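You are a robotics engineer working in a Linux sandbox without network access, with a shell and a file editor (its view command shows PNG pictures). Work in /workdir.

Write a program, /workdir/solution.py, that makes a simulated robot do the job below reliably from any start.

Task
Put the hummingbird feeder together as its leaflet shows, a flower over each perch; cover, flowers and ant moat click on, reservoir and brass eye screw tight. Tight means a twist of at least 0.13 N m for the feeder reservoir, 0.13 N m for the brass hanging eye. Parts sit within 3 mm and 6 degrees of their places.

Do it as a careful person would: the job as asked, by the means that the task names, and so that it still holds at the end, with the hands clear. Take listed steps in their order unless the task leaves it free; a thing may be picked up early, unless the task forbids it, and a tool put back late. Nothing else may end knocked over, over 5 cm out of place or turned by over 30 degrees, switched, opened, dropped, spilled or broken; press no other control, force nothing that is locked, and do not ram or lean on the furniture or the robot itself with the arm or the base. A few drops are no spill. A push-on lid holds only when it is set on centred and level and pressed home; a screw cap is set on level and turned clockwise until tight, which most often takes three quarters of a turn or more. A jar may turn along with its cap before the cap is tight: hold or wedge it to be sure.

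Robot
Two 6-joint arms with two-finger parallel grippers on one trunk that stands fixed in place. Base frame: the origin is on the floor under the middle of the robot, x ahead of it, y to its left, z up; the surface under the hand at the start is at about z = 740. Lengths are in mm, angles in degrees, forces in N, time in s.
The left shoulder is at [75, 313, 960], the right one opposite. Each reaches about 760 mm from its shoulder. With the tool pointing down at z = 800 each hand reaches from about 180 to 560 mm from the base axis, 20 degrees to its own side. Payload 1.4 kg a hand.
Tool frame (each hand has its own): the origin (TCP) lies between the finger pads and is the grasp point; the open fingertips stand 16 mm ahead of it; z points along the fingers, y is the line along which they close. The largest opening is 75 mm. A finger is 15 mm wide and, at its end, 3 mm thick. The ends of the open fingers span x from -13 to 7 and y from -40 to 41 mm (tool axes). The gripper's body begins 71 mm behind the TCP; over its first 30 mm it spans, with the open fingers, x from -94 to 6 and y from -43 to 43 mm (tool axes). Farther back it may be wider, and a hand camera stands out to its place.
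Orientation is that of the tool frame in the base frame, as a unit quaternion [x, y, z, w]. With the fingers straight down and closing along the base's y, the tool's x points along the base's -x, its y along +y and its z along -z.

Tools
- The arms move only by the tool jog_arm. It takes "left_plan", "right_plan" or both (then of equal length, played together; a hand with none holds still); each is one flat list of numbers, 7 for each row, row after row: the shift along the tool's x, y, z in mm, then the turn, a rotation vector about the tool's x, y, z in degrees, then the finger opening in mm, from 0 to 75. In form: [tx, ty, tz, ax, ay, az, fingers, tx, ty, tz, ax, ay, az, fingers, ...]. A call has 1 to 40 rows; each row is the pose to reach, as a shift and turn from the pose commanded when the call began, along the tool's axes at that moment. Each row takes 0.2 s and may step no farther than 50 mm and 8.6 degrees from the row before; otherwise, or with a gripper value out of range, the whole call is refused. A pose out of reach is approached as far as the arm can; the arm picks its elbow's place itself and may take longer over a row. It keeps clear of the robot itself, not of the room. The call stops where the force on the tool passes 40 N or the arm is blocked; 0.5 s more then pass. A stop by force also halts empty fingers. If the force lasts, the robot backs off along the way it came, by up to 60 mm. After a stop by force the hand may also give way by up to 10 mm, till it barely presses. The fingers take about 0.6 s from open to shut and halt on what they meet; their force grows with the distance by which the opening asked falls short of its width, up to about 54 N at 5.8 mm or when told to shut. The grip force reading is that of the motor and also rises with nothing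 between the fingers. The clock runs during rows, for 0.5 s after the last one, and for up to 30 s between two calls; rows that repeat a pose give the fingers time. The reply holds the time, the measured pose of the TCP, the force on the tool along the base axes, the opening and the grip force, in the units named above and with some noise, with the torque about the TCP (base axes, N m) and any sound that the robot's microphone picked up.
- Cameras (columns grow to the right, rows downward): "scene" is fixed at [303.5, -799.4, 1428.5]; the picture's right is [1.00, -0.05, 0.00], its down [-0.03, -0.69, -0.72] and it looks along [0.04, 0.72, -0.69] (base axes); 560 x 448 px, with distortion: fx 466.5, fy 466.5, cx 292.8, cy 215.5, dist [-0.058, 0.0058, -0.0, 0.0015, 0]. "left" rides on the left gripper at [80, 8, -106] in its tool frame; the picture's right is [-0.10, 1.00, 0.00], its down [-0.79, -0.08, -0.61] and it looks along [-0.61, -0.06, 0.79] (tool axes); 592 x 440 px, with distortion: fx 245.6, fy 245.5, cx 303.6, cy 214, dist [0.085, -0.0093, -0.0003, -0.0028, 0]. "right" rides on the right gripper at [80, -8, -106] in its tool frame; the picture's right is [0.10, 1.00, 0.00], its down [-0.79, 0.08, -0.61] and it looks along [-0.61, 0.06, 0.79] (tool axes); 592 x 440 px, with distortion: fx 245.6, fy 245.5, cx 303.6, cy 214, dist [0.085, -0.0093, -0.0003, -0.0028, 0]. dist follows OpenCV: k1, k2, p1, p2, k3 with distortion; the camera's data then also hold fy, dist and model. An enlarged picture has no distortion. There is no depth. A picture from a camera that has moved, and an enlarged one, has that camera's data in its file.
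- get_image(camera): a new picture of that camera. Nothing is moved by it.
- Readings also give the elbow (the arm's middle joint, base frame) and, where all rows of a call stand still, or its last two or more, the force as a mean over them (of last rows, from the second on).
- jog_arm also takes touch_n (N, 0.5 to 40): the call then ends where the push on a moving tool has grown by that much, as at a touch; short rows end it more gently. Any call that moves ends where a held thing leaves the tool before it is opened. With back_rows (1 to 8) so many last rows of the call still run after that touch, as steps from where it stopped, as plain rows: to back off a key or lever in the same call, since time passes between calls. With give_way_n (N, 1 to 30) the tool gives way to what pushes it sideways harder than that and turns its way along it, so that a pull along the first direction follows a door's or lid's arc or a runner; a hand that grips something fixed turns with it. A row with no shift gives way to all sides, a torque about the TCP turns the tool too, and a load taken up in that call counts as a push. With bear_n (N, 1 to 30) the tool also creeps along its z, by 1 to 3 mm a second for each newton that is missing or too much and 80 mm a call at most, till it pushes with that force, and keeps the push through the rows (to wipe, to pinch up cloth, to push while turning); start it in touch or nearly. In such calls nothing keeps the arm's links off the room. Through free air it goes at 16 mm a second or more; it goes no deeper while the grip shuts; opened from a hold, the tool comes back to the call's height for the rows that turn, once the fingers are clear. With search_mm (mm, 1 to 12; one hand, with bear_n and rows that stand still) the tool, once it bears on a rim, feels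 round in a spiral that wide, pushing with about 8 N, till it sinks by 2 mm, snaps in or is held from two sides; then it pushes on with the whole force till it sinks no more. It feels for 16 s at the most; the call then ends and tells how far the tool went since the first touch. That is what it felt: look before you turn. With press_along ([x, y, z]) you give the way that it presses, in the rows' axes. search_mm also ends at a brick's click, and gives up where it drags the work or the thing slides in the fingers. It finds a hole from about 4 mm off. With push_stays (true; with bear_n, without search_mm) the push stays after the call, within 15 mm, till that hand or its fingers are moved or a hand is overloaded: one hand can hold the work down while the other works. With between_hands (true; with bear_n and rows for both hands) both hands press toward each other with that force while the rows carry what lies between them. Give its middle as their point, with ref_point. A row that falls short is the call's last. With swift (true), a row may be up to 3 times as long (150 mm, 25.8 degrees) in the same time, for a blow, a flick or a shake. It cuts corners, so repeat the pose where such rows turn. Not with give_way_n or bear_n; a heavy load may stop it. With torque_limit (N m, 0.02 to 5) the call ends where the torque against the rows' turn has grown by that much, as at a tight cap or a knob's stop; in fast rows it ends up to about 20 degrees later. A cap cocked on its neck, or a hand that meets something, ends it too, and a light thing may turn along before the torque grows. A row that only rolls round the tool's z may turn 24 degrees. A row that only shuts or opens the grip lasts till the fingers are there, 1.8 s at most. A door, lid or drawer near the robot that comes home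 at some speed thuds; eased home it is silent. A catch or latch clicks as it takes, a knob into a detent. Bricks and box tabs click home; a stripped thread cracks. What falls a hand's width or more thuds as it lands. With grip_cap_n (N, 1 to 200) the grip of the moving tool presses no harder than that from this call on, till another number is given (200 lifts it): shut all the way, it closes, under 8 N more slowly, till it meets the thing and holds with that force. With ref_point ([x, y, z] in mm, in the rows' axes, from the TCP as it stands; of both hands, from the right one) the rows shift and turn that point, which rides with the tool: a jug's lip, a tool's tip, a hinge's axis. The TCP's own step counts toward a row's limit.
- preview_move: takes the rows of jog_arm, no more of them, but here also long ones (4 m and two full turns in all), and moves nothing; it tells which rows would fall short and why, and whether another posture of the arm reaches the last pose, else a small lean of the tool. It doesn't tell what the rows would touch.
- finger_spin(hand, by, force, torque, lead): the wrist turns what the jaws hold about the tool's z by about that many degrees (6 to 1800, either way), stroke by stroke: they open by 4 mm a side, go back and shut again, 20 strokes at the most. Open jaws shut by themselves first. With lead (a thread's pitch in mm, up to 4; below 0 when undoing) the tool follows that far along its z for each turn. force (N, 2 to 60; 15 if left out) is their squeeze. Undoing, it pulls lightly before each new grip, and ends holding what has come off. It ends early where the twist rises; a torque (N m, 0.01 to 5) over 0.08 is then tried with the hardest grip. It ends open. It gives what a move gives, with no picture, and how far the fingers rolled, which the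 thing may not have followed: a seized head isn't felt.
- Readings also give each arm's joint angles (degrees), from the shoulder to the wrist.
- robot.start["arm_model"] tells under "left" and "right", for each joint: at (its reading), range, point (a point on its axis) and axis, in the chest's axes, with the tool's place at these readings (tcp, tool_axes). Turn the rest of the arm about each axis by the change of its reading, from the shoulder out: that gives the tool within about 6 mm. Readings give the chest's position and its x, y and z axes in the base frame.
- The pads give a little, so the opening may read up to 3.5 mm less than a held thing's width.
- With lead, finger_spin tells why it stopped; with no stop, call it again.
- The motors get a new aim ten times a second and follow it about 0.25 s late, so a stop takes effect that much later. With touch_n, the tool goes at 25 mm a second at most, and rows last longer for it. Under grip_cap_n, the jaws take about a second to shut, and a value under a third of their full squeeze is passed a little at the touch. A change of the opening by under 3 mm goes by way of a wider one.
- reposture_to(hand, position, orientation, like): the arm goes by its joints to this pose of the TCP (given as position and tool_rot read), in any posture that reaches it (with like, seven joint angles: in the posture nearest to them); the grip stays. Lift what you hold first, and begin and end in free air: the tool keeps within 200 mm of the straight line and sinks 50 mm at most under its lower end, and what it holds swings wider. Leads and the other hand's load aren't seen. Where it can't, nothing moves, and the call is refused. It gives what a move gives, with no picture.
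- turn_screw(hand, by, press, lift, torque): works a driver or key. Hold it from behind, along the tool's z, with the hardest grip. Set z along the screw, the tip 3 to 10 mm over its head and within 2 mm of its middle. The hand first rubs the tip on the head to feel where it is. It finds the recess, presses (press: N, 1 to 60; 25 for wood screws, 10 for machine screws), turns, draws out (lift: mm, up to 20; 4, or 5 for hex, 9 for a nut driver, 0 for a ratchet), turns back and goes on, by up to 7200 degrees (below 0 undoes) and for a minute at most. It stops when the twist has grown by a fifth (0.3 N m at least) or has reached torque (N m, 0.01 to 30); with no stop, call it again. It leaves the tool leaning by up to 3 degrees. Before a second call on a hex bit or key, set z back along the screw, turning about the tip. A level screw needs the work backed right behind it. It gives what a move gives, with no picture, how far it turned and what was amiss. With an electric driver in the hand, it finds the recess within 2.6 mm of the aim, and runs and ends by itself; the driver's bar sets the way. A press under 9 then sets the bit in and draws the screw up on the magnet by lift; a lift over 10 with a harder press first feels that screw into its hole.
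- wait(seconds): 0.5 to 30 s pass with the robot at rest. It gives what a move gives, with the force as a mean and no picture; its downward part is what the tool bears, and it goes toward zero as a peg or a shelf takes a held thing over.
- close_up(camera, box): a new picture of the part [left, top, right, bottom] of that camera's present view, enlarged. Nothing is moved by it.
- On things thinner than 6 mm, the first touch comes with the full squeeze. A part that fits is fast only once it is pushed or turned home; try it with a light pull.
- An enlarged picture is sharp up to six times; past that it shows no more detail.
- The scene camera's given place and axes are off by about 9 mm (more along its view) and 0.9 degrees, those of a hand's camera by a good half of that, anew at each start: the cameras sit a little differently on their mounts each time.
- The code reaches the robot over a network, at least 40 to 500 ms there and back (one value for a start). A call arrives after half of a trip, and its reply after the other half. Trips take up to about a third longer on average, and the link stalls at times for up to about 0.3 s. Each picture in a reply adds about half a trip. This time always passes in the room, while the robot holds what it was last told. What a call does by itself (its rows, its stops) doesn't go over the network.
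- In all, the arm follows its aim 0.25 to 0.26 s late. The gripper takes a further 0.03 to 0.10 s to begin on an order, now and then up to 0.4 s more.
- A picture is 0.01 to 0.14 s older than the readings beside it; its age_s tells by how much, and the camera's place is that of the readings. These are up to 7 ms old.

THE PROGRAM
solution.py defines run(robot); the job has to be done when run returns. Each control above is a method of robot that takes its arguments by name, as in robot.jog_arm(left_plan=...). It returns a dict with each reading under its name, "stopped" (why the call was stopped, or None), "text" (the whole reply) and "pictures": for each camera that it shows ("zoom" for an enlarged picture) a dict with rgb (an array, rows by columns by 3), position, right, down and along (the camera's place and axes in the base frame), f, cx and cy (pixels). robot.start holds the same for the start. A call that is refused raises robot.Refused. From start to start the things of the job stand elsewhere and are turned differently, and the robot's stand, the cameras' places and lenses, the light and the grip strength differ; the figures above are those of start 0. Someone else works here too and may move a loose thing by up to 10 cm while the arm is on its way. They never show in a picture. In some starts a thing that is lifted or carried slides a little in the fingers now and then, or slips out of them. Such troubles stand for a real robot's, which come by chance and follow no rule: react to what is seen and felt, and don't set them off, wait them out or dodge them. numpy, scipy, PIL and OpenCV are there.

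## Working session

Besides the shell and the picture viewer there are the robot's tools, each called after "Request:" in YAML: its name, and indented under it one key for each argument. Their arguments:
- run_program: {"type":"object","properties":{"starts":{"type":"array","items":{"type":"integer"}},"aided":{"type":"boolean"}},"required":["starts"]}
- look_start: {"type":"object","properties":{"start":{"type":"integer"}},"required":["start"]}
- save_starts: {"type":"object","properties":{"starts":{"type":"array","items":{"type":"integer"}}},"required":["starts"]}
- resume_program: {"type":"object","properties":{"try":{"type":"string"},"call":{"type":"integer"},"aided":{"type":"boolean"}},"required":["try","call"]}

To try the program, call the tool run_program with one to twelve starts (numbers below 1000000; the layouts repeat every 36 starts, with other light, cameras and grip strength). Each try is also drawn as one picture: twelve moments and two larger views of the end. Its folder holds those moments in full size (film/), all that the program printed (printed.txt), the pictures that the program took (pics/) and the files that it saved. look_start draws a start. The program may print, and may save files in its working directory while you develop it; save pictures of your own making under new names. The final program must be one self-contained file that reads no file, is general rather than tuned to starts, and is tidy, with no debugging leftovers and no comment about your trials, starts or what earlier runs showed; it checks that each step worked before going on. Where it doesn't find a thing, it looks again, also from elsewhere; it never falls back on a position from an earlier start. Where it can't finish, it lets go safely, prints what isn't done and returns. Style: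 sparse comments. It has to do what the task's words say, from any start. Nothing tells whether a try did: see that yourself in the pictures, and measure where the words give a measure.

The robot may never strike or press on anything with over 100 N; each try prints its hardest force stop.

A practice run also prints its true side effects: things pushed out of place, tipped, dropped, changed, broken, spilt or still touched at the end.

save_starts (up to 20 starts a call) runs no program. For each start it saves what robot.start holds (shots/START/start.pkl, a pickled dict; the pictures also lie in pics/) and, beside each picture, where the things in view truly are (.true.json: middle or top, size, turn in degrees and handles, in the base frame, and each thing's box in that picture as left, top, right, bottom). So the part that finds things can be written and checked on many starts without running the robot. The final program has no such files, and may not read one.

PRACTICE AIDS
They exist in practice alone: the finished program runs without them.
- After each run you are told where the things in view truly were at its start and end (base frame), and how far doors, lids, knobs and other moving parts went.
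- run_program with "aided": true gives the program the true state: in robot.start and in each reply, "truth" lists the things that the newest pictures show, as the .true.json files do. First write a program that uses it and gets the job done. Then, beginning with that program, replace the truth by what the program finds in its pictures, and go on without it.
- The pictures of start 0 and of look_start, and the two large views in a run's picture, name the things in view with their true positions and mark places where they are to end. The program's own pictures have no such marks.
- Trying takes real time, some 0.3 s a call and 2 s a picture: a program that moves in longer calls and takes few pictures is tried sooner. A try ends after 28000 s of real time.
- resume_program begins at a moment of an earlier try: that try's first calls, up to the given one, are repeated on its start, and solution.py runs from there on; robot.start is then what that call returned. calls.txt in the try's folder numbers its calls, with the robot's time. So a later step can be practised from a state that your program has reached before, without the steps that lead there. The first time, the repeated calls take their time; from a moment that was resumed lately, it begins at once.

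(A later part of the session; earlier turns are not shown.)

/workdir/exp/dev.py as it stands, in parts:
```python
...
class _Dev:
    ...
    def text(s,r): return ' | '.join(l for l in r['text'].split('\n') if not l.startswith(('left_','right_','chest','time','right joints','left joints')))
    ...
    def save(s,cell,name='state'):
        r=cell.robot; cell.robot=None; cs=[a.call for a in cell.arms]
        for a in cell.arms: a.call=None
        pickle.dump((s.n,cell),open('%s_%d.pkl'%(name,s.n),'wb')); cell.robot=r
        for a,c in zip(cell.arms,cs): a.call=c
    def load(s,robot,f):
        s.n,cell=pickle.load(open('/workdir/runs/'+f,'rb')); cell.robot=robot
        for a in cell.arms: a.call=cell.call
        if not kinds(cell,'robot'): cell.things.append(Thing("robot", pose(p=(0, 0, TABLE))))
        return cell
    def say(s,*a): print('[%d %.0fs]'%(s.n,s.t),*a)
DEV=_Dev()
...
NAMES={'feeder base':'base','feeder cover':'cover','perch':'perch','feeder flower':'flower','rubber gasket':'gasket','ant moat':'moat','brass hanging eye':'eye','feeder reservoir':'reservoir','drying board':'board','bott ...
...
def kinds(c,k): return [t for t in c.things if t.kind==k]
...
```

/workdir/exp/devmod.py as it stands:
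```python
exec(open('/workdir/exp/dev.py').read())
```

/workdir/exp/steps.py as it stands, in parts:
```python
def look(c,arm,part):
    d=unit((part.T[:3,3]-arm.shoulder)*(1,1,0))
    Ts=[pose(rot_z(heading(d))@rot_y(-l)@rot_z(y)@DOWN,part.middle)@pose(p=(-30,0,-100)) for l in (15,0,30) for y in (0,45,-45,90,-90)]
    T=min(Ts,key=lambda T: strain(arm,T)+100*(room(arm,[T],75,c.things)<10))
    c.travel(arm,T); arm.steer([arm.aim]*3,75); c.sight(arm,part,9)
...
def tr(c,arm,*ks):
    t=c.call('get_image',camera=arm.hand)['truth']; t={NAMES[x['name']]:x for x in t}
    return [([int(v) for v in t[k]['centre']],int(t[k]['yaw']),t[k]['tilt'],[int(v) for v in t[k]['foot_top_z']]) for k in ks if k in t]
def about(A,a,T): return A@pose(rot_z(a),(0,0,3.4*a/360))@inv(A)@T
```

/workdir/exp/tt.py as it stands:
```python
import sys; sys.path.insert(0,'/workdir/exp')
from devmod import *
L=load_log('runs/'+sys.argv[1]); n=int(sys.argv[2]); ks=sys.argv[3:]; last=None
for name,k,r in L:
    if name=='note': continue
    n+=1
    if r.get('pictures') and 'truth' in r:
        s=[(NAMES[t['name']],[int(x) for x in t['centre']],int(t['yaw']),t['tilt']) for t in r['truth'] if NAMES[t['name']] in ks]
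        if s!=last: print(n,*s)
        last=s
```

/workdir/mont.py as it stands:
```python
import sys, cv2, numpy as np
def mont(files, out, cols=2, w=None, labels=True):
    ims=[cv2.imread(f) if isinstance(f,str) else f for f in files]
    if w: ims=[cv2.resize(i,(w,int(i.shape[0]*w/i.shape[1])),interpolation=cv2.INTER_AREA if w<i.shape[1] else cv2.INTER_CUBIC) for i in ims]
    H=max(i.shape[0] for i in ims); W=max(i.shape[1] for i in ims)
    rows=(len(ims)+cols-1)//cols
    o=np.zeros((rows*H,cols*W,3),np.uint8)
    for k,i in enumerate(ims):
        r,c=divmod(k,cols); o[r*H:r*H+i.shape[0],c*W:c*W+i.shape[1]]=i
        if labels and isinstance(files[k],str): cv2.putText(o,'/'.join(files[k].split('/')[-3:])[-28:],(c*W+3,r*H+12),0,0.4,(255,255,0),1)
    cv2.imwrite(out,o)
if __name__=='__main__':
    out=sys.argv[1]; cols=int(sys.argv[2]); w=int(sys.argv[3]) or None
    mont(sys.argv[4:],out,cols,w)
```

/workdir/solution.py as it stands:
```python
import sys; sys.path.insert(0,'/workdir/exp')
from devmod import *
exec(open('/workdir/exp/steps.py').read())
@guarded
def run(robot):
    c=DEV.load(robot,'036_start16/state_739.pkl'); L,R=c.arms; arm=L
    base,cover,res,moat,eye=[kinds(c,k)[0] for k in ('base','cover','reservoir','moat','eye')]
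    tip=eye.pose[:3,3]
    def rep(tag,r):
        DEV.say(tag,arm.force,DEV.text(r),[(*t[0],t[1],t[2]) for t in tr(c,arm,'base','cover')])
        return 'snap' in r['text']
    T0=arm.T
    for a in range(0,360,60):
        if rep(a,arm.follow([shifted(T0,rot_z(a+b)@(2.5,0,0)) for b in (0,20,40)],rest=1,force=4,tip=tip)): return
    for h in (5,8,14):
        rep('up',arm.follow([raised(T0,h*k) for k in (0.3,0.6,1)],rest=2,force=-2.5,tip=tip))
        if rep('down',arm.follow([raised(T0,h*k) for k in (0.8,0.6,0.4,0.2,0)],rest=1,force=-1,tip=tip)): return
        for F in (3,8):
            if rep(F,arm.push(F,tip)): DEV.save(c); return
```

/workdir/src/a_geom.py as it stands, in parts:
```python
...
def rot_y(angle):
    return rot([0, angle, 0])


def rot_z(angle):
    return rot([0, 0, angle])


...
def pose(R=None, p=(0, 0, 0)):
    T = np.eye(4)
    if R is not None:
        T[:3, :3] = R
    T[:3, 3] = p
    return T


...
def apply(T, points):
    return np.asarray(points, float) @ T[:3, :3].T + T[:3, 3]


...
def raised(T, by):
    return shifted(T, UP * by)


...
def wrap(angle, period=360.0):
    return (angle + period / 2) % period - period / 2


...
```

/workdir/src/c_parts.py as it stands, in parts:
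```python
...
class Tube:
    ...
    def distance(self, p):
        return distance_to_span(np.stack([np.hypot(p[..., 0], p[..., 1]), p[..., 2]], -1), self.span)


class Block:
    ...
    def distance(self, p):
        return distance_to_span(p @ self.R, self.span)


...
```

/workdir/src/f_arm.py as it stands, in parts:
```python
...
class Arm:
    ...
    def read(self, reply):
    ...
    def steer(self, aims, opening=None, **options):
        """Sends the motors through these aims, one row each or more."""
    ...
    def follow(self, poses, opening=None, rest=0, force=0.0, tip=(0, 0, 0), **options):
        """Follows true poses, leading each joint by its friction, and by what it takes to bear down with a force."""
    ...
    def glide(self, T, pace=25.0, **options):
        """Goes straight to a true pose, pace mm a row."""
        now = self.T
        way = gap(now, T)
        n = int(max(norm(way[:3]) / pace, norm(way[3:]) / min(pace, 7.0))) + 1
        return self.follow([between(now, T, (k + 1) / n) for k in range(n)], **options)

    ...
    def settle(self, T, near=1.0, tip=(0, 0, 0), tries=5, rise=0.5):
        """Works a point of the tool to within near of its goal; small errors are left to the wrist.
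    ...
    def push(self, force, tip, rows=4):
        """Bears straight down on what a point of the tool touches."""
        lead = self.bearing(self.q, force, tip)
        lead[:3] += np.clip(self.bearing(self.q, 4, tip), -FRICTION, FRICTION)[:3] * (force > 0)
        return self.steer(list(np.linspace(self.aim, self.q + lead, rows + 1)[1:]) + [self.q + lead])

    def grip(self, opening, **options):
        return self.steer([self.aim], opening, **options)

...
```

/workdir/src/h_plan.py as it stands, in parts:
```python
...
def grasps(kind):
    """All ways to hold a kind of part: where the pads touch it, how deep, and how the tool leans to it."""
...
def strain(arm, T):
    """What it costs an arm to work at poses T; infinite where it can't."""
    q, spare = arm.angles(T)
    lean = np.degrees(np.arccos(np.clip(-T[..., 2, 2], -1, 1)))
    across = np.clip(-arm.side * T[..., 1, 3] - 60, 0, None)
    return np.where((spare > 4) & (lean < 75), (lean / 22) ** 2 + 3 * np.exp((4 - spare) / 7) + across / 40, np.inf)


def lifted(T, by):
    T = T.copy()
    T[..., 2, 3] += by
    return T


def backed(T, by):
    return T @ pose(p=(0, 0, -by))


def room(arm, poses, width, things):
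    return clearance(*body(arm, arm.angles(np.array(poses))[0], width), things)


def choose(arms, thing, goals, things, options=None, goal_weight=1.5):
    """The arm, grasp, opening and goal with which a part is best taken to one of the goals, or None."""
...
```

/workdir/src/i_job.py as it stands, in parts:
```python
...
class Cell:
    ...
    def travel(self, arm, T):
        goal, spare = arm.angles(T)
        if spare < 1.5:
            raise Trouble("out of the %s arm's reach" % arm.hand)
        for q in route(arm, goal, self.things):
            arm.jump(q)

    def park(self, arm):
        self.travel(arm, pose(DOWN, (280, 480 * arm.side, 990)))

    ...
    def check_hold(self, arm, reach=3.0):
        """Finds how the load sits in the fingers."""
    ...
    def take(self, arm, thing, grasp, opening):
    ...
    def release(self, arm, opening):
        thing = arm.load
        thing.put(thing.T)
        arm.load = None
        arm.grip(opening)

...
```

```bash
cd /workdir; cat runs/026_start16/solution.py | sed -n 4,40p; cut -c1-250 runs/026_start16/printed.txt | head -24
```

```text
@guarded
def run(robot):
    c=DEV.load(robot,'025_start16/state_295.pkl'); L,R=c.arms; arm=L
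    base,cover=c.base,kinds(c,'cover')[0]; res=arm.load; tip=res.pose[:3,3]
    A=cover.T@SEATS['reservoir'][1][0]
    def rep(tag,r): DEV.say(tag,gap(A,res.T)[:3],res.T[:2,2]*57.3,arm.force,arm.torque,DEV.text(r),tr(c,arm,'base','cover','reservoir'))
    rep('start',arm.steer([arm.aim]))
    for F in (0.5,1,1.5,2): rep(F,arm.push(F,tip))
    T0=arm.T
    for a in range(0,120,10):
        rep(a+10,arm.follow([about(A,-a-b,T0) for b in (3,6,10)],rest=1,force=2,tip=tip))
    for F in (4,6,12): rep(F,arm.push(F,tip))
[297 320s] start [-1.05  1.49  5.09] [ 0.53 -0.32] [-0.6  0.6  0.7] [0.02 0.04 0.05]  [([362, 79, 754], 97, 0, [740, 768]), ([362, 79, 778], -82, 0, [761, 794]), ([361, 78, 850], -33, 2, [787, 913])]
[299 322s] 0.5 [-1.23  1.61  4.96] [ 0.55 -0.34] [ 0.  -0.5  2.4] [-0.04 -0.02  0.01] heard: pop [([361, 79, 754], 98, 0, [740, 768]), ([361, 79, 779], -82, 1, [761, 796]), ([362, 77, 850], -33, 1, [787, 913])]
[301 323s] 1 [-1.28  1.64  4.93] [ 0.56 -0.34] [-0.8  0.   3.7] [-0.09  0.    0.03]  [([361, 79, 754], 98, 0, [740, 768]), ([361, 79, 778], -82, 1, [761, 796]), ([362, 77, 850], -33, 1, [787, 913])]
[303 325s] 1.5 [-1.28  1.64  4.93] [ 0.56 -0.34] [0.8 0.2 4.3] [-0.18 -0.03 -0.02]  [([361, 79, 754], 98, 0, [740, 768]), ([361, 79, 778], -82, 1, [761, 796]), ([362, 77, 850], -33, 1, [787, 913])]
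[305 327s] 2 [-1.4   1.73  4.73] [ 0.57 -0.35] [-0.4 -0.9  5.4] [-0.18 -0.04  0.03]  [([361, 79, 754], 98, 0, [740, 768]), ([361, 78, 778], -82, 1, [761, 796]), ([362, 77, 850], -33, 1, [787, 912])]
[307 328s] 10 [-0.92  1.19  4.54] [ 0.48 -0.3 ] [ 0.6 -0.1  5.6] [-0.17  0.03  0.08]  [([361, 79, 754], 98, 0, [740, 768]), ([362, 78, 778], -82, 1, [761, 796]), ([362, 77, 850], -43, 1, [787, 912])]
[309 330s] 20 [-0.47  1.54  4.55] [ 0.37 -0.41] [ 0.3 -0.6  2.3] [-0.04  0.01  0.05]  [([361, 79, 754], 98, 0, [740, 768]), ([362, 79, 778], -82, 1, [761, 796]), ([362, 78, 850], -53, 1, [787, 912])]
[311 331s] 30 [-0.55  1.09  4.68] [ 0.41 -0.29] [ 0.7 -0.9  2.8] [-0.01  0.    0.04]  [([361, 79, 754], 98, 0, [740, 768]), ([362, 79, 778], -83, 1, [761, 795]), ([362, 78, 849], -63, 1, [787, 912])]
[313 333s] 40 [-0.06  0.85  4.05] [ 0.35 -0.14] [1.4 0.7 2.8] [-0.19  0.    0.01] heard: snap [([362, 79, 754], 97, 0, [740, 769]), ([362, 78, 778], -84, 0, [761, 795]), ([362, 78, 849], -73, 0, [787, 912])]
[315 335s] 50 [0.82 0.21 4.19] [ 0.14 -0.1 ] [1.9 0.6 3.4] [-0.07  0.18  0.07]  [([363, 79, 754], 96, 0, [740, 769]), ([363, 78, 778], -85, 0, [761, 795]), ([363, 78, 849], -83, 0, [787, 912])]
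[317 336s] 60 [ 0.6  -0.07  4.14] [ 0.16 -0.02] [ 0.9 -1.   0.4] [-0.04  0.15  0.05]  [([363, 78, 754], 96, 0, [740, 769]), ([363, 78, 778], -85, 0, [761, 795]), ([363, 78, 849], -93, 0, [787, 911])]
[319 338s] 70 [ 0.57 -0.09  4.18] [0.11 0.05] [ 2.6 -1.2  2. ] [0.03 0.2  0.07]  [([363, 78, 754], 96, 0, [740, 769]), ([363, 78, 778], -85, 0, [761, 795]), ([363, 78, 849], -103, 0, [787, 911])]
[321 339s] 80 [ 0.21 -0.32  4.12] [0.08 0.06] [ 1.7 -0.3  0.3] [-0.02  0.17  0.09]  [([363, 78, 754], 96, 0, [740, 769]), ([363, 78, 778], -85, 0, [761, 795]), ([363, 78, 849], -113, 0, [787, 911])]
[323 341s] 90 [-0.29  0.24  3.88] [ 0.07 -0.02] [ 2.  -0.6  2.7] [-0.04  0.32  0.02]  [([363, 79, 754], 96, 0, [740, 769]), ([363, 79, 778], -84, 0, [761, 795]), ([363, 79, 849], -123, 0, [786, 911])]
[325 342s] 100 [-0.65 -0.4   3.55] [0.07 0.1 ] [ 3.2 -2.1  3.8] [0.05 0.38 0.09]  [([363, 78, 754], 96, 0, [740, 768]), ([363, 79, 778], -85, 0, [761, 795]), ([363, 79, 849], -133, 0, [786, 911])]
[327 344s] 110 [-0.59 -1.01  3.43] [0.05 0.24] [ 1.9 -0.8  4.7] [0.19 0.28 0.06]  [([363, 78, 754], 96, 0, [740, 768]), ([363, 78, 778], -85, 0, [761, 795]), ([363, 78, 848], -143, 0, [786, 911])]
[329 345s] 120 [-1.3  -1.08  3.39] [0.08 0.29] [ 3.  -2.3  4. ] [0.16 0.16 0.02]  [([363, 78, 754], 96, 0, [740, 769]), ([363, 78, 778], -85, 0, [761, 795]), ([363, 78, 848], -153, 0, [786, 911])]
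[331 347s] 4 [-1.3  -0.83  3.25] [0.08 0.26] [ 0.7 -0.7  6.7] [ 0.17  0.23 -0.01]  [([363, 78, 754], 96, 0, [740, 768]), ([363, 78, 778], -85, 0, [761, 795]), ([363, 78, 848], -153, 0, [786, 910])]
[333 348s] 6 [-1.72 -0.52  2.95] [0.14 0.21] [ 2.2 -1.5 11.8] [0.22 0.44 0.02] heard: pop [([363, 78, 754], 96, 0, [740, 768]), ([363, 78, 778], -85, 0, [761, 794]), ([362, 78, 848], -153, 0, [786, 910])]
[335 350s] 12 [-1.94 -0.37  2.13] [0.19 0.17] [ 1.4 -0.8 14.7] [0.2  0.45 0.  ]  [([363, 78, 754], 96, 0, [740, 768]), ([363, 78, 778], -85, 0, [761, 794]), ([362, 78, 848], -153, 0, [786, 910])]
[335 350s] cpu 1.823732651
```

```bash
cd /workdir; ls runs/025_start16/*.pkl runs/014_start16/*.pkl runs/036_start16/*.pkl; cat > solution.py <<'E'
import sys; sys.path.insert(0,'/workdir/exp')
from devmod import *
exec(open('/workdir/exp/steps.py').read())
@guarded
def run(robot):
    c=DEV.load(robot,'025_start16/state_321.pkl'); L,R=c.arms; arm=L
    base,cover=c.base,kinds(c,'cover')[0]; res=arm.load; tip=res.pose[:3,3]
    T0=arm.T
    def rep(tag,r):
        t=tr(c,arm,'base','cover'); DEV.say(tag,gap(T0,arm.T)[:5].round(1),arm.force,DEV.text(r),t[0][0],t[0][2],t[1]); return 'snap' in r['text']
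    rep('start',arm.steer([arm.aim]))
    for h in (1,2,3,4,5,6,7):
        for k in range(3):
            r=arm.follow([raised(T0,h+0.3*k)],rest=2,force=-1.0-k*0.7,tip=tip)
            if arm.T[2,3]-T0[2,3]>h-0.4: break
        if rep('up %d'%h,r): break
        r=arm.glide(raised(T0,-0.3),1,rest=1)
        if rep('down',r): break
        if rep('push',arm.push(8,tip)): break
        arm.push(0,tip)
    DEV.save(c)
E
```

```text
runs/014_start16/log.pkl
runs/014_start16/state_135.pkl
runs/014_start16/state_149.pkl
runs/025_start16/log.pkl
runs/025_start16/state_295.pkl
runs/025_start16/state_321.pkl
runs/025_start16/state_344.pkl
runs/025_start16/state_369.pkl
runs/025_start16/state_379.pkl
runs/036_start16/log.pkl
runs/036_start16/state_739.pkl
runs/036_start16/state_759.pkl
```

Request:
resume_program:
  try: "025_start16"
  call: 321
  aided: true

```text
start 16: the program ran to its end; ended at 358 s after 10 calls; force stops 0; side effects: feeder bottle is still touched; picture: runs/038_start16/film.png
truly, at the start (base frame, mm): feeder base middle [362.0, 79.0, 754.0], turned 97.0 degrees; perch middle [529.0, 115.0, 747.0], turned 142.0 degrees; perch middle [247.0, -322.0, 747.0], turned -159.0 degrees; perch middle [560.0, -436.0, 747.0], turned -37.0 degrees; perch middle [344.0, -81.0, 747.0], turned -113.0 degrees; rubber gasket middle [273.0, 432.0, 743.0], turned 176.0 degrees; feeder cover middle [323.0, 260.0, 756.0], turned 79.0 degrees; feeder flower middle [556.0, -189.0, 750.0], turned -103.0 degrees; feeder flower middle [293.0, -41.0, 750.0], turned -83.0 degrees; feeder flower middle [275.0, -141.0, 750.0], turned -54.0 degrees; feeder flower middle [310.0, -425.0, 750.0], turned -51.0 degrees; feeder reservoir middle [488.0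, 355.0, 802.0], turned -74.0 degrees; ant moat middle [439.0, 434.0, 761.0], turned 172.0 degrees; brass hanging eye middle [219.0, 141.0, 761.0], turned 171.0 degrees; drying board middle [395.0, -235.0, 749.0], turned -90.0 degrees; bottle stand middle [485.0, 250.0, 748.0], turned -90.0 degrees
truly, at the end (base frame, mm): feeder base middle [361.0, 79.0, 754.0], turned 98.0 degrees; perch middle [350.0, 163.0, 757.0], turned 98.0 degrees; perch middle [247.0, -322.0, 747.0], turned -159.0 degrees; perch middle [560.0, -436.0, 747.0], turned -37.0 degrees; perch middle [344.0, -81.0, 747.0], turned -113.0 degrees; rubber gasket middle [360.0, 79.0, 778.0], turned 98.0 degrees; feeder cover middle [361.0, 79.0, 778.0], turned -82.0 degrees; feeder flower middle [556.0, -189.0, 750.0], turned -103.0 degrees; feeder flower middle [367.0, 38.0, 775.0], turned 97.0 degrees; feeder flower middle [275.0, -141.0, 750.0], turned -54.0 degrees; feeder flower middle [310.0, -425.0, 750.0], turned -51.0 degrees; feeder reservoir middle [361.0, 79.0, 847.0], turned 117.0 degrees; ant moat middle [439.0, 434.0, 761.0], turned 172.0 degrees; brass hanging eye middle [219.0, 141.0, 761.0], turned 171.0 degrees; bottle stand middle [485.0, 250.0, 748.0], turned -90.0 degrees; drying board middle [395.0, -235.0, 749.0], turned -90.0 degrees
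[323 351s] start [-0.2  0.1 -0.   0.   0. ] [0.5 0.1 0.9]  [361, 79, 754] 0 ([362, 79, 778], -82, 0, [761, 794])
[327 355s] up 1 [-0.8  0.4  2.1  0.1  0.2] [-1.2  0.4 -2.9]  [361, 79, 754] 0 ([362, 78, 780], -82, 0, [763, 797])
[329 356s] down [-1.2  0.5  0.4  0.   0.2] [ 1.  -1.   2.5]  [361, 79, 754] 0 ([361, 78, 779], -82, 0, [762, 795])
[331 358s] push [-1.7  1.3 -1.2  0.3  0.3] [0.3 0.  8.9] heard: snap [361, 79, 754] 0 ([361, 79, 778], -82, 0, [761, 794])
[331 358s] cpu 1.130247654
```

```bash
cd /workdir; python3 exp/tt.py 022_start16 $(ls runs/022_start16/pics | head -3 | tail -1 | cut -d_ -f1 | sed 's/.*/0/') base cover | head -20; grep -c . runs/022_start16/calls.txt; cut -c1-230 runs/036_start16/printed.txt | head -24;  cut -c1-230 runs/037_start16/printed.txt | head -24
```

```text
8 ('base', [359, 79, 754], 97, 0) ('cover', [359, 78, 778], -84, 0)
12 ('base', [359, 79, 754], 97, 0) ('cover', [360, 79, 778], -84, 0)
14 ('base', [359, 79, 754], 97, 0) ('cover', [360, 79, 778], -85, 0)
16 ('base', [359, 79, 754], 97, 0) ('cover', [360, 80, 778], -85, 1)
24 ('base', [359, 80, 754], 97, 0) ('cover', [359, 81, 778], -87, 0)
26 ('base', [359, 80, 754], 97, 0) ('cover', [359, 81, 777], -87, 0)
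30 ('base', [359, 80, 754], 97, 0) ('cover', [359, 81, 778], -87, 0)
32 ('base', [359, 80, 754], 97, 0) ('cover', [359, 81, 778], -88, 0)
39 ('base', [353, 84, 754], 96, 0) ('cover', [354, 84, 778], -93, 0)
41 ('base', [354, 84, 754], 96, 0) ('cover', [354, 84, 778], -93, 0)
352
[731 780s] 0 [376.   73.4 966.8] lag -0.13 [ 0.5  0.1 -0.4] -0.01  [(754, 82, 0), (780, -102, 0), (846, -64, 0), (920, 76, 0), (954, -105, 0)]
[733 782s] 2 [375.6  73.7 965.4] lag 0.01 [ 0.5 -0.5  1.4] 0.0  [(754, 82, 0), (779, -102, 0), (844, -64, 0), (918, 76, 0), (952, -105, 0)]
[735 783s] 4 [375.1  74.  964.2] lag 0.03 [-1.4  1.3  5.4] 0.03  [(754, 82, 0), (778, -102, 0), (843, -64, 0), (917, 76, 0), (951, -105, 0)]
[737 785s] 6 [375.1  74.  963.9] lag -0.02 [0.4 2.2 9. ] -0.04  [(754, 82, 0), (778, -102, 0), (843, -64, 0), (917, 76, 0), (951, -105, 0)]
[739 786s] 0 [375.2  73.9 964.1] lag 0.02 [ 0.5 -0.2  1.6] -0.03  [(754, 82, 0), (778, -102, 0), (843, -64, 0), (917, 76, 0), (951, -105, 0)]
[741 788s] -2 [375.3  73.9 964.7] lag -0.03 [-0.2  0.1 -2.2] -0.02  [(754, 82, 0), (778, -102, 0), (843, -64, 0), (917, 76, 0), (951, -105, 0)]
[743 789s] -4 [375.4  73.8 965.1] lag -0.01 [ 0.6 -1.2 -2.6] 0.0  [(754, 82, 0), (778, -102, 0), (843, -64, 0), (917, 76, 0), (951, -105, 0)]
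[745 790s] -6 [375.7  73.6 968.2] lag 0.02 [ 0.4 -0.2 -2.7] -0.01  [(754, 82, 0), (781, -102, 0), (846, -64, 0), (920, 76, 0), (954, -105, 0)]
[747 792s] 0 [375.5  73.8 967.9] lag 0.00 [-1.   0.7 -1.1] -0.02  [(754, 82, 0), (781, -102, 0), (846, -64, 0), (920, 76, 0), (954, -105, 0)]
[749 794s] 2 [375.2  74.  965.4] lag 0.02 [ 0.4 -1.4  1.8] -0.01  [(754, 82, 0), (779, -102, 0), (844, -64, 0), (918, 76, 0), (952, -105, 0)]
[751 795s] 4 [374.9  74.2 964. ] lag -0.02 [-1.6  1.8  5.9] 0.02  [(754, 82, 0), (778, -102, 0), (843, -64, 0), (917, 76, 0), (951, -105, 0)]
[753 797s] 10 [374.6  74.5 963.3] lag 0.04 [ 0.5  2.2 11.9] -0.02  [(754, 82, 0), (777, -102, 0), (843, -64, 0), (917, 76, 0), (951, -105, 0)]
[755 799s] 22 [373.5  75.3 960.4] lag 0.02 [ 1.1  0.4 23.6] 0.03  [(754, 82, 0), (777, -102, 0), (843, -64, 0), (917, 76, 0), (951, -105, 0)]
[757 800s] turn [375.   74.8 963.4] lag 0.00 [ 1.  -0.1  6.8] -0.19 stopped in row 3 (left hand): the torque grew by the amount asked; the commanded pose is now the measured one [(754, 82, 0), (777, -101, 0), (843, -65, 0), (917, 
[759 801s] after [374.8  74.1 963.8] lag -1.06 [-0.3  0.5  2.9] -0.14  [(754, 82, 0), (777, -101, 0), (843, -65, 0), (917, 73, 0), (951, -108, 0)]
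[759 801s] cpu 0.96449696
[741 788s] 0 [ 0.6 -1.4  4.3]  [(372, 72, 754, 82, 0), (372, 72, 777, -102, 0)]
[743 790s] 60 [ 2.7 -1.9  6.3]  [(372, 72, 754, 82, 0), (372, 72, 777, -102, 0)]
[745 791s] 120 [ 2.4 -1.4  2.3]  [(372, 72, 754, 82, 0), (372, 73, 778, -102, 0)]
[747 792s] 180 [-1.8  1.6  3.4]  [(372, 72, 754, 82, 0), (372, 73, 778, -101, 0)]
[749 794s] 240 [-2.6  1.8  2.3]  [(372, 72, 754, 82, 0), (372, 73, 778, -101, 0)]
[751 796s] 300 [-2.2  1.5  2.5]  [(372, 72, 754, 82, 0), (372, 73, 778, -102, 0)]
[753 797s] up [-0.7 -0.5 -2.8]  [(372, 72, 754, 82, 0), (372, 72, 779, -102, 0)]
[755 799s] down [ 3.5 -1.7  2.4]  [(372, 72, 754, 82, 0), (372, 72, 779, -102, 0)]
[757 801s] 3 [0.5 0.2 2.9]  [(372, 72, 754, 82, 0), (372, 72, 778, -102, 0)]
[759 802s] 8 [ 1.9  1.2 10.6]  [(372, 72, 754, 82, 0), (371, 72, 778, -102, 0)]
[761 804s] up [-2.2  2.1 -4.5]  [(372, 72, 754, 82, 0), (371, 74, 786, -102, 0)]
[763 806s] down [ 3.8 -2.3  6.9]  [(372, 72, 754, 82, 0), (371, 74, 784, -102, 1)]
[765 808s] 3 [ 0.8 -1.3  6.8]  [(372, 72, 754, 82, 0), (371, 74, 784, -102, 1)]
[767 810s] 8 [ 0.4 -0.7 10. ]  [(372, 72, 754, 82, 0), (371, 74, 784, -102, 1)]
[769 811s] up [-3.5  1.9 -3.7]  [(372, 72, 754, 82, 0), (366, 74, 791, -102, 2)]
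[771 813s] down [ 2.7 -1.6  5. ]  [(372, 72, 754, 82, 0), (367, 76, 784, -102, 2)]
[773 815s] 3 [0.5 0.2 5.5]  [(372, 72, 754, 82, 0), (367, 76, 784, -102, 2)]
[775 816s] 8 [ 0.6 -0.7 10.2]  [(372, 72, 754, 82, 0), (367, 76, 784, -102, 2)]
[775 816s] cpu 1.245310734
```

```bash
cd /workdir; cat > solution.py <<'E'
import sys; sys.path.insert(0,'/workdir/exp')
from devmod import *
exec(open('/workdir/exp/steps.py').read())
@guarded
def run(robot):
    c=DEV.load(robot,'036_start16/state_739.pkl'); L,R=c.arms; arm=L
    base,cover=c.base,kinds(c,'cover')[0]; res=arm.load; tip=res.pose[:3,3]
    T0=arm.T; A=pose(p=apply(arm.T,tip))
    def rep(tag,r):
        t=tr(c,arm,'base','cover'); DEV.say(tag,gap(T0,arm.T).round(1),arm.force,DEV.text(r),t[0][:3],t[1]); return 'snap' in r['text'], wrap(t[1][1]-t[0][1],90)
    for h in (2,2,2,3):
        for k in range(3):
            r=arm.follow([raised(T0,h+0.3*k)],rest=2,force=-1.7-k*0.7,tip=tip)
            if arm.T[2,3]-T0[2,3]>h-0.4: break
        s,off=rep('up %d'%h,r)
        T1=arm.T
        r=arm.follow([about(A,-off*k,T1) for k in (0.5,1)],rest=2,force=-1,tip=tip)
        T0=about(A,-off,T0)
        if rep('turn',r)[0]: break
        r=arm.glide(raised(T0,-0.3),1,rest=1)
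        if rep('down',r)[0]: break
        if rep('push',arm.push(8,tip))[0]: break
        arm.push(0,tip)
    DEV.save(c)
E
```

```text
(no output)
```

Request:
resume_program:
  try: "036_start16"
  call: 739
  aided: true

```text
start 16: the program ran to its end; ended at 823 s after 41 calls; force stops 0; side effects: feeder eye is still touched; picture: runs/039_start16/film.png
truly, at the start (base frame, mm): feeder base middle [362.0, 79.0, 754.0], turned 97.0 degrees; perch middle [529.0, 115.0, 747.0], turned 142.0 degrees; perch middle [247.0, -322.0, 747.0], turned -159.0 degrees; perch middle [560.0, -436.0, 747.0], turned -37.0 degrees; perch middle [344.0, -81.0, 747.0], turned -113.0 degrees; rubber gasket middle [273.0, 432.0, 743.0], turned 176.0 degrees; feeder cover middle [323.0, 260.0, 756.0], turned 79.0 degrees; feeder flower middle [556.0, -189.0, 750.0], turned -103.0 degrees; feeder flower middle [293.0, -41.0, 750.0], turned -83.0 degrees; feeder flower middle [275.0, -141.0, 750.0], turned -54.0 degrees; feeder flower middle [310.0, -425.0, 750.0], turned -51.0 degrees; feeder reservoir middle [488.0, 355.0, 802.0], turned -74.0 degrees; ant moat middle [439.0, 434.0, 761.0], turned 172.0 degrees; brass hanging eye middle [219.0, 141.0, 761.0], turned 171.0 degrees; drying board middle [395.0, -235.0, 749.0], turned -90.0 degrees; bottle stand middle [485.0, 250.0, 748.0], turned -90.0 degrees
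truly, at the end (base frame, mm): feeder base middle [371.0, 73.0, 754.0], turned 82.0 degrees; perch middle [383.0, 157.0, 757.0], turned 82.0 degrees; perch middle [247.0, -322.0, 747.0], turned -159.0 degrees; perch middle [560.0, -436.0, 747.0], turned -37.0 degrees; perch middle [344.0, -81.0, 747.0], turned -113.0 degrees; rubber gasket middle [370.0, 73.0, 778.0], turned 82.0 degrees; feeder cover middle [371.0, 73.0, 778.0], turned -98.0 degrees; feeder flower middle [556.0, -189.0, 750.0], turned -103.0 degrees; feeder flower middle [365.0, 32.0, 775.0], turned 81.0 degrees; feeder flower middle [275.0, -141.0, 750.0], turned -54.0 degrees; feeder flower middle [310.0, -425.0, 750.0], turned -51.0 degrees; feeder reservoir middle [371.0, 73.0, 843.0], turned -60.0 degrees; ant moat middle [371.0, 73.0, 917.0], turned 80.0 degrees; brass hanging eye middle [371.0, 73.0, 951.0], turned -101.0 degrees; bottle stand middle [485.0, 250.0, 748.0], turned -90.0 degrees; drying board middle [395.0, -235.0, 749.0], turned -90.0 degrees
[743 790s] up 2 [ 0.2 -0.2  3.1 -0.1 -0.1 -0. ] [-3.1  1.3 -3.3]  ([372, 72, 754], 82, 0) ([372, 72, 780], -102, 0, [763, 797])
[745 792s] turn [ 0.2 -0.3  3.  -0.1 -0.1 -0.2] [-1.2  1.  -3.6]  ([372, 72, 754], 82, 0) ([372, 72, 780], -98, 0, [763, 797])
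[747 793s] down [ 0.1 -0.1  1.1 -0.  -0.1 -0.1] [0.4 0.1 3.1]  ([372, 72, 754], 82, 0) ([372, 72, 779], -98, 0, [762, 795])
[749 795s] push [-0.1  0.1 -0.4  0.1  0.1 -0.1] [0.5 1.6 8.9]  ([372, 72, 754], 82, 0) ([372, 72, 778], -98, 0, [761, 794])
[753 799s] up 2 [ 0.4 -0.2  3.  -0.  -0.1  0. ] [-0.8  0.6 -2.4]  ([372, 72, 754], 82, 0) ([372, 72, 780], -98, 0, [763, 797])
[755 801s] turn [ 0.4 -0.2  3.3 -0.  -0.1  0. ] [-0.7 -0.6 -3.8]  ([372, 72, 754], 82, 0) ([372, 72, 780], -98, 0, [763, 797])
[757 802s] down [ 0.2 -0.1  1.4 -0.  -0.1  0. ] [ 2.  -1.6  2.7]  ([372, 72, 754], 82, 0) ([372, 72, 779], -98, 0, [762, 795])
[759 804s] push [-0.4  0.3 -0.5  0.1  0.1  0. ] [ 2.2  1.  10.3]  ([372, 72, 754], 82, 0) ([372, 72, 778], -98, 0, [761, 794])
[764 809s] up 2 [ 0.2  0.   2.1 -0.  -0.1 -0.1] [-1.9  1.8 -2.6]  ([372, 72, 754], 82, 0) ([372, 72, 779], -98, 0, [763, 796])
[766 811s] turn [ 0.   0.2  2.2  0.  -0.  -0.1] [-1.4  1.9 -2.8]  ([372, 72, 754], 82, 0) ([372, 72, 780], -98, 0, [763, 796])
[768 812s] down [-0.1  0.2  1.   0.   0.  -0.1] [ 0.9 -0.2  1.4]  ([372, 72, 754], 82, 0) ([372, 72, 779], -98, 0, [762, 795])
[770 814s] push [-0.5  0.5 -0.5  0.1  0.2 -0.1] [1.4 1.1 9.5]  ([372, 72, 754], 82, 0) ([372, 73, 778], -98, 0, [761, 794])
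[773 817s] up 3 [-0.6  0.5  4.2  0.1  0.1  0. ] [-2.5  1.5 -3.2]  ([372, 72, 754], 82, 0) ([371, 73, 782], -98, 0, [765, 798])
[775 818s] turn [-0.6  0.4  4.3  0.1  0.1  0.1] [-0.5  0.7 -2.7]  ([372, 72, 754], 82, 0) ([371, 73, 782], -98, 0, [765, 798])
[777 820s] down [-0.6  0.4  1.2  0.1  0.2  0.1] [ 1.4 -0.7  2.8]  ([371, 73, 754], 82, 0) ([371, 73, 779], -98, 0, [762, 795])
[779 822s] push [-1.2  0.9 -0.6  0.2  0.3  0.1] [-0.4  0.8  8.5]  ([371, 73, 754], 82, 0) ([371, 73, 778], -98, 0, [761, 794])
[780 824s] cpu 1.095561192
```

```bash
cd /workdir; cat > solution.py <<'E'
import sys; sys.path.insert(0,'/workdir/exp')
from devmod import *
exec(open('/workdir/exp/steps.py').read())
@guarded
def run(robot):
    c=DEV.load(robot,'036_start16/state_739.pkl'); L,R=c.arms; arm=L
    base,cover=c.base,kinds(c,'cover')[0]; eye=arm.load; moat=kinds(c,'moat')[0]
    def rep(tag,r):
        t=tr(c,arm,'base','cover'); DEV.say(tag,arm.T[:3,3],arm.force,DEV.text(r),t[0][:3],t[1]); return 'snap' in r['text']
    c.release(arm,60); arm.glide(backed(arm.T,45),15,rest=1)
    base.put(pose(rot_z(82),(372,72,740))); eye.put(moat.T@SEATS['eye'][1][0],parent=moat)
    arm.grip(0)
    best=None
    for a in range(0,360,15):
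        p=base.T[:3,3]+rot_z(a)@(44,0,33.7)
        if min(f.distance(p[None]).min() for f in kinds(c,'flower'))<12: continue
        for lean in (20,30,40):
            for y in (0,90,180,270):
                T=pose(rot_z(a)@rot_y(lean)@rot_z(y)@DOWN,p)@pose(p=(0,0,-16))
                s=strain(arm,T)
                if np.isfinite(s):
                    rm=room(arm,[lifted(T,6),backed(T,60)],0,c.things)
                    if rm>3 and (best is None or s<best[0]): best=(s,T,a,lean,y,rm)
    DEV.say(best[0],best[2:]); T=best[1]; tip=(0,0,16)
    c.travel(arm,backed(T,70)); arm.glide(lifted(T,6),10,rest=1); arm.settle(lifted(T,5),1.5,tip,2)
    rep('down',arm.glide(lifted(T,-2),2,rest=1))
    for F in (4,8,15,25):
        if rep(F,arm.push(F,tip)): break
    arm.push(0,tip); DEV.save(c)
E
```

```text
(no output)
```

Request:
resume_program:
  try: "036_start16"
  call: 739
  aided: true

```text
start 16: the program ran to its end; ended at 807 s after 18 calls; force stops 0; side effects: feeder cover is still touched; picture: runs/040_start16/film.png
truly, at the start (base frame, mm): feeder base middle [362.0, 79.0, 754.0], turned 97.0 degrees; perch middle [529.0, 115.0, 747.0], turned 142.0 degrees; perch middle [247.0, -322.0, 747.0], turned -159.0 degrees; perch middle [560.0, -436.0, 747.0], turned -37.0 degrees; perch middle [344.0, -81.0, 747.0], turned -113.0 degrees; rubber gasket middle [273.0, 432.0, 743.0], turned 176.0 degrees; feeder cover middle [323.0, 260.0, 756.0], turned 79.0 degrees; feeder flower middle [556.0, -189.0, 750.0], turned -103.0 degrees; feeder flower middle [293.0, -41.0, 750.0], turned -83.0 degrees; feeder flower middle [275.0, -141.0, 750.0], turned -54.0 degrees; feeder flower middle [310.0, -425.0, 750.0], turned -51.0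 degrees; feeder reservoir middle [488.0, 355.0, 802.0], turned -74.0 degrees; ant moat middle [439.0, 434.0, 761.0], turned 172.0 degrees; brass hanging eye middle [219.0, 141.0, 761.0], turned 171.0 degrees; drying board middle [395.0, -235.0, 749.0], turned -90.0 degrees; bottle stand middle [485.0, 250.0, 748.0], turned -90.0 degrees
truly, at the end (base frame, mm): feeder base middle [372.0, 72.0, 754.0], turned 82.0 degrees; perch middle [384.0, 156.0, 757.0], turned 82.0 degrees; perch middle [247.0, -322.0, 747.0], turned -159.0 degrees; perch middle [560.0, -436.0, 747.0], turned -37.0 degrees; perch middle [344.0, -81.0, 747.0], turned -113.0 degrees; rubber gasket middle [372.0, 72.0, 778.0], turned 78.0 degrees; feeder cover middle [372.0, 72.0, 778.0], turned -102.0 degrees; feeder flower middle [556.0, -189.0, 750.0], turned -103.0 degrees; feeder flower middle [364.0, 32.0, 775.0], turned 77.0 degrees; feeder flower middle [275.0, -141.0, 750.0], turned -54.0 degrees; feeder flower middle [310.0, -425.0, 750.0], turned -51.0 degrees; feeder reservoir middle [372.0, 72.0, 843.0], turned -64.0 degrees; ant moat middle [372.0, 72.0, 917.0], turned 76.0 degrees; brass hanging eye middle [372.0, 72.0, 951.0], turned -105.0 degrees; bottle stand middle [485.0, 250.0, 748.0], turned -90.0 degrees; drying board middle [395.0, -235.0, 749.0], turned -90.0 degrees
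[742 790s] 1.8655481623974877 (180, 30, 90, np.float64(6.604717297335651))
[748 798s] down [319.29  72.32 788.09] [-2.4  0.4  5.6] heard: snap ([372, 72, 754], 82, 0) ([372, 72, 778], -102, 0, [761, 794])
[750 800s] 4 [318.94  72.43 787.76] [-0.5 -1.2  6.3]  ([372, 72, 754], 82, 0) ([372, 72, 778], -102, 0, [761, 794])
[752 802s] 8 [318.25  72.14 787.03] [ 0.9 -1.2  8.8]  ([372, 72, 754], 82, 0) ([372, 72, 778], -102, 0, [761, 794])
[754 803s] 15 [317.35  72.13 785.93] [ 0.7 -1.4 17.6]  ([372, 72, 754], 82, 0) ([372, 72, 778], -102, 0, [761, 794])
[756 805s] 25 [313.88  76.52 780.96] [ 1.   0.5 25.9]  ([372, 72, 754], 82, 0) ([372, 72, 778], -102, 0, [761, 794])
[757 807s] cpu 2.122454829
```

```bash
cd /workdir
ls runs/010_start16/*.pkl; cat > solution.py <<'E'
import sys; sys.path.insert(0,'/workdir/exp')
from devmod import *
exec(open('/workdir/exp/steps.py').read())
@guarded
def run(robot):
    c=DEV.load(robot,'010_start16/state_70.pkl'); L,R=c.arms; arm=L
    base=c.base
    look(c,arm,base)
    goal=pose(rot_z(150),(400,130,TABLE)); goal=pose(rot_z(150),(430,30,TABLE))
    opts=[g for g in grasps('base') if g.width<5]
    arm,grasp,opening,goal=choose([L],base,[goal],c.things,opts)
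    DEV.say(gap(base.T,goal))
    c.take(arm,base,grasp,opening); DEV.say('hold',gap(inv(grasp.T),base.pose),tr(c,arm,'base'))
    T=goal@inv(base.pose)
    arm.glide(raised(T,45),20,rest=1); c.check_hold(arm); DEV.say(tr(c,arm,'base'))
    T=goal@inv(base.pose)
    arm.glide(raised(T,6),10,rest=1); r=arm.glide(raised(T,-1.5),3,rest=1); DEV.say(arm.force,gap(goal,base.T),tr(c,arm,'base'))
    arm.push(0,(0,0,0)); c.release(arm,25); arm.glide(backed(arm.T,50),15,rest=1); DEV.say(tr(c,arm,'base'))
    c.park(arm)
E
```

```text
runs/010_start16/log.pkl
runs/010_start16/state_44.pkl
runs/010_start16/state_70.pkl
```

Request:
resume_program:
  try: "010_start16"
  call: 70
  aided: true

```text
start 16: the program ran to its end; ended at 98 s after 28 calls; force stops 0; side effects: none; picture: runs/041_start16/film.png
truly, at the start (base frame, mm): feeder base middle [362.0, 79.0, 754.0], turned 97.0 degrees; perch middle [529.0, 115.0, 747.0], turned 142.0 degrees; perch middle [247.0, -322.0, 747.0], turned -159.0 degrees; perch middle [560.0, -436.0, 747.0], turned -37.0 degrees; perch middle [344.0, -81.0, 747.0], turned -113.0 degrees; rubber gasket middle [273.0, 432.0, 743.0], turned 176.0 degrees; feeder cover middle [323.0, 260.0, 756.0], turned 79.0 degrees; feeder flower middle [556.0, -189.0, 750.0], turned -103.0 degrees; feeder flower middle [293.0, -41.0, 750.0], turned -83.0 degrees; feeder flower middle [275.0, -141.0, 750.0], turned -54.0 degrees; feeder flower middle [310.0, -425.0, 750.0], turned -51.0 degrees; feeder reservoir middle [488.0, 355.0, 802.0], turned -74.0 degrees; ant moat middle [439.0, 434.0, 761.0], turned 172.0 degrees; brass hanging eye middle [219.0, 141.0, 761.0], turned 171.0 degrees; drying board middle [395.0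, -235.0, 749.0], turned -90.0 degrees; bottle stand middle [485.0, 250.0, 748.0], turned -90.0 degrees
truly, at the end (base frame, mm): feeder base middle [427.0, 31.0, 754.0], turned -115.0 degrees; perch middle [529.0, 115.0, 747.0], turned 142.0 degrees; perch middle [247.0, -322.0, 747.0], turned -159.0 degrees; perch middle [560.0, -436.0, 747.0], turned -37.0 degrees; perch middle [344.0, -81.0, 747.0], turned -113.0 degrees; rubber gasket middle [273.0, 432.0, 743.0], turned 176.0 degrees; feeder cover middle [323.0, 260.0, 756.0], turned 79.0 degrees; feeder flower middle [556.0, -189.0, 750.0], turned -103.0 degrees; feeder flower middle [293.0, -41.0, 750.0], turned -83.0 degrees; feeder flower middle [275.0, -141.0, 750.0], turned -54.0 degrees; feeder flower middle [310.0, -425.0, 750.0], turned -51.0 degrees; feeder reservoir middle [488.0, 355.0, 802.0], turned -74.0 degrees; ant moat middle [439.0, 434.0, 761.0], turned 172.0 degrees; brass hanging eye middle [219.0, 141.0, 761.0], turned 171.0 degrees; drying board middle [395.0, -235.0, 749.0], turned -90.0 degrees; bottle stand middle [485.0, 250.0, 748.0], turned -90.0 degrees
[73 70s] fit base score 0.98 shown 0.98 [ 3.59  2.32 -0.78 -0.18 -0.41  0.32]
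[73 70s] choose base 75 4 0.3 ('left', 0, 25.2)
[73 70s] [ 59.84 -51.72   0.51   0.02   0.08 142.45]
[76 74s] fit base score 0.98 shown 0.92 [-2.35 -1.08 -1.46  0.08 -0.1  -0.45]
[82 80s] at grasp [ 0.34  0.03  0.05 -0.1   0.21 -0.04]
[83 81s] gripped 4.2
[85 83s] fit held base score 0.30 shown 0.79 [-0.55 -0.25 -0.15  0.09  0.2  -0.42]
[86 83s] hold [ 1.02 -0.01 -0.27  0.01  0.09  0.08] [([358, 75, 793], 102, 1, [777, 809])]
[89 89s] fit held base score 0.28 shown 0.79 [-0.06 -0.11 -0.12  0.09 -0.75 -0.55]
[90 89s] [([425, 34, 791], -115, 1, [774, 807])]
[93 92s] [-0.6  0.6  2.9] [-3.01 -0.19 -0.55  0.17  0.4  -0.23] [([427, 31, 754], -115, 0, [740, 769])]
[97 96s] [([427, 31, 754], -115, 0, [740, 768])]
[98 98s] cpu 1.955618449
```

```bash
cd /workdir; cat runs/011_start36/solution.py | tail -22; ls runs/011_start36/pics; python3 - <<'E'
import sys; sys.path.insert(0,'/workdir/exp')
from devmod import *
for s in range(20):
    st=pickle.load(open('shots/%d/start.pkl'%s,'rb'))
    T={}
    for f in glob.glob('shots/%d/pics/*.true.json'%s)+glob.glob('shots/%d/*.true.json'%s):
        j=json.load(open(f)); j=j if isinstance(j,list) else j.get('things',j)
        for t in j: T[(t['name'],tuple(t['centre']))]=t
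    print(s,np.round(st['left_position']).astype(int),np.round(st['right_position']).astype(int),'perch',[(int(t['tilt']),int(t['centre'][2])-740) for t in T.values() if t['name']=='perch'],'fl',[(int(t['tilt']),int(t['centre'][2])-740) for t in T.values() if 'flower' in t['name']],[(NAMES[t['name']],int(t['tilt'])) for t in T.values() if t['tilt']>2 and NAMES[t['name']] not in('perch','flower','leaflet')])
E
```

```text
def run(robot):
    c=Cell(robot); L,R=c.arms; seen={}; views=[]
    for a in c.arms:
        a.balance=colour_balance(a.lens); a.jump(a.angles(pose(DOWN,[260,440*a.side,980]))[0])
    for a in c.arms:
        for i,(x,y,l) in enumerate([(260,440,0),(500,420,20),(490,170,20),(400,300,5),(260,150,0)]):
            if i: a.jump(a.angles(pose(rot_y(-l)@DOWN,[x,y*a.side,980]))[0])
            a.steer([a.aim]*2)
            if i==3: find_mount(a)
            r=c.call('get_image',camera=a.hand); DEV.note('survey',hand=a.hand,bent=a.bent,call=DEV.n,q=a.q,play=a.play)
            for t in r['truth']: seen[t['name'],tuple(t['centre'])]=t
        c.park(a)
    c.things=[thing_of(t) for t in seen.values()]
    print(len(c.things)); DEV.save(c)
    base=[t for t in c.things if t.kind=='base'][0]
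    for a in c.arms:
        for i,(yaw,lean,z) in enumerate([(0,0,900),(70,15,850),(-70,-20,850),(0,-30,830)]):
            az=heading(base.T[:3,3]-a.shoulder); Rt=rot_z(az)@rot_y(-15)@rot_z(yaw)@DOWN@rot_y(lean); T=pose(Rt,base.T[:3,3]+UP*14)@pose(p=(-30,0,740-z))
            if a.angles(T)[1]<5 or room(a,[T],75,c.things)<15: continue
            c.travel(a,T); a.steer([a.aim]*5); v,f=c.identify(a,base) if base.stay is None else c.sight(a,base,12,(15,15,10,5,5,5)); c.note(v,base,f)
        print(a.errors); c.park(a)
    DEV.save(c)
000_left.json
000_left.png
000_right.json
000_right.png
000_scene.json
000_scene.png
005_left.json
005_left.png
008_left.json
008_left.png
012_left.json
012_left.png
017_zoom.json
017_zoom.png
019_zoom.json
019_zoom.png
021_zoom.json
021_zoom.png
022_left.json
022_left.png
026_left.json
026_left.png
030_right.json
030_right.png
033_right.json
033_right.png
037_right.json
037_right.png
042_zoom.json
042_zoom.png
044_zoom.json
044_zoom.png
047_zoom.json
047_zoom.png
048_right.json
048_right.png
051_right.json
051_right.png
057_zoom.json
057_zoom.png
060_zoom.json
060_zoom.png
064_zoom.json
064_zoom.png
068_zoom.json
068_zoom.png
073_zoom.json
073_zoom.png
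077_zoom.json
077_zoom.png
080_zoom.json
080_zoom.png
084_zoom.json
084_zoom.png
0 [307 543 958] [ 315 -117  956] perch [(23, 7), (90, 11), (23, 7), (23, 7)] fl [(0, 10), (0, 10), (0, 10), (0, 10)] []
1 [283 424 955] [ 352 -278  957] perch [(23, 7), (23, 7), (23, 7), (23, 7)] fl [(0, 10), (0, 10), (0, 10), (0, 10)] []
2 [298 137 960] [ 259 -466  954] perch [(23, 7), (23, 7), (23, 7), (23, 7)] fl [(0, 10), (0, 10), (0, 10), (0, 10)] []
3 [299 153 996] [ 308 -301  992] perch [(23, 7), (23, 7), (90, 11), (23, 7)] fl [(58, 9), (0, 10), (0, 10), (0, 10)] []
4 [287 416 956] [ 329 -219  957] perch [(2, 14), (23, 7), (23, 7), (23, 7)] fl [(0, 10), (58, 9), (0, 10), (0, 10)] []
5 [321 230 956] [ 296 -403  952] perch [(23, 7), (23, 7), (23, 7), (23, 7)] fl [(0, 10), (0, 10), (0, 10), (0, 10)] []
6 [ 264   84 1007] [ 350 -178  957] perch [(23, 7), (23, 7), (23, 7), (23, 7)] fl [(0, 10), (0, 10), (0, 10), (0, 10)] []
7 [ 292  161 1016] [ 266 -455  954] perch [(23, 7), (23, 7), (23, 7), (23, 7)] fl [(0, 10), (0, 10), (0, 10), (58, 9)] []
8 [318 101 957] [ 300 -144  987] perch [(23, 7), (23, 7), (23, 7), (23, 7)] fl [(0, 10), (0, 10), (0, 10), (0, 10)] []
9 [266  43 960] [ 290 -164  977] perch [(23, 7), (23, 7), (23, 7), (90, 11)] fl [(0, 10), (0, 10), (0, 10), (0, 10)] []
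10 [276 439 984] [ 351 -180  958] perch [(23, 7), (23, 7), (90, 11), (23, 7)] fl [(0, 10), (0, 10), (0, 10), (0, 17)] []
11 [339 263 956] [319 -91 958] perch [(23, 7), (23, 7), (23, 7), (23, 7)] fl [(0, 10), (0, 10), (0, 10)] []
12 [321 102 956] [ 246 -486 1007] perch [(23, 7), (23, 7), (23, 7), (23, 7)] fl [(0, 10), (0, 10), (0, 10), (0, 10)] []
13 [352 178 956] [ 278 -433  954] perch [(23, 7), (23, 7), (23, 7), (23, 7)] fl [(0, 10), (0, 10), (0, 10), (0, 10)] []
14 [304 138 997] [ 269  -70 1021] perch [(23, 7), (23, 7), (23, 7), (0, 17)] fl [(0, 10), (0, 10), (57, 9), (0, 10)] []
15 [321  92 958] [ 343 -196  957] perch [(23, 7), (23, 7), (23, 7), (23, 7)] fl [(0, 10), (0, 10), (0, 10), (0, 10)] []
16 [ 300  147 1018] [319 -99 957] perch [(23, 7), (23, 7), (23, 7), (23, 7)] fl [(0, 10), (0, 10), (0, 10), (0, 10)] []
17 [ 256   91 1005] [ 263 -456 1004] perch [(23, 7), (23, 7), (23, 7), (23, 7)] fl [(0, 10), (0, 10), (0, 10), (0, 10)] []
18 [325 438 955] [ 311 -360  953] perch [(23, 7), (23, 7), (23, 7), (23, 7)] fl [(0, 10), (0, 10), (0, 10), (0, 10)] []
19 [347 193 957] [ 267 -447  955] perch [(3, 14), (23, 7), (2, 14), (23, 7)] fl [(0, 10), (0, 10), (0, 10), (0, 10)] []
```

```bash
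cd /workdir; p=runs/011_start36/pics; python3 mont.py tmp/m.jpg 4 480 $p/005_left.png $p/008_left.png $p/012_left.png $p/022_left.png $p/026_left.png $p/030_right.png $p/033_right.png $p/037_right.png $p/048_right.png $p/051_right.png $p/000_scene.png $p/000_left.png
```

```text
(no output)
```

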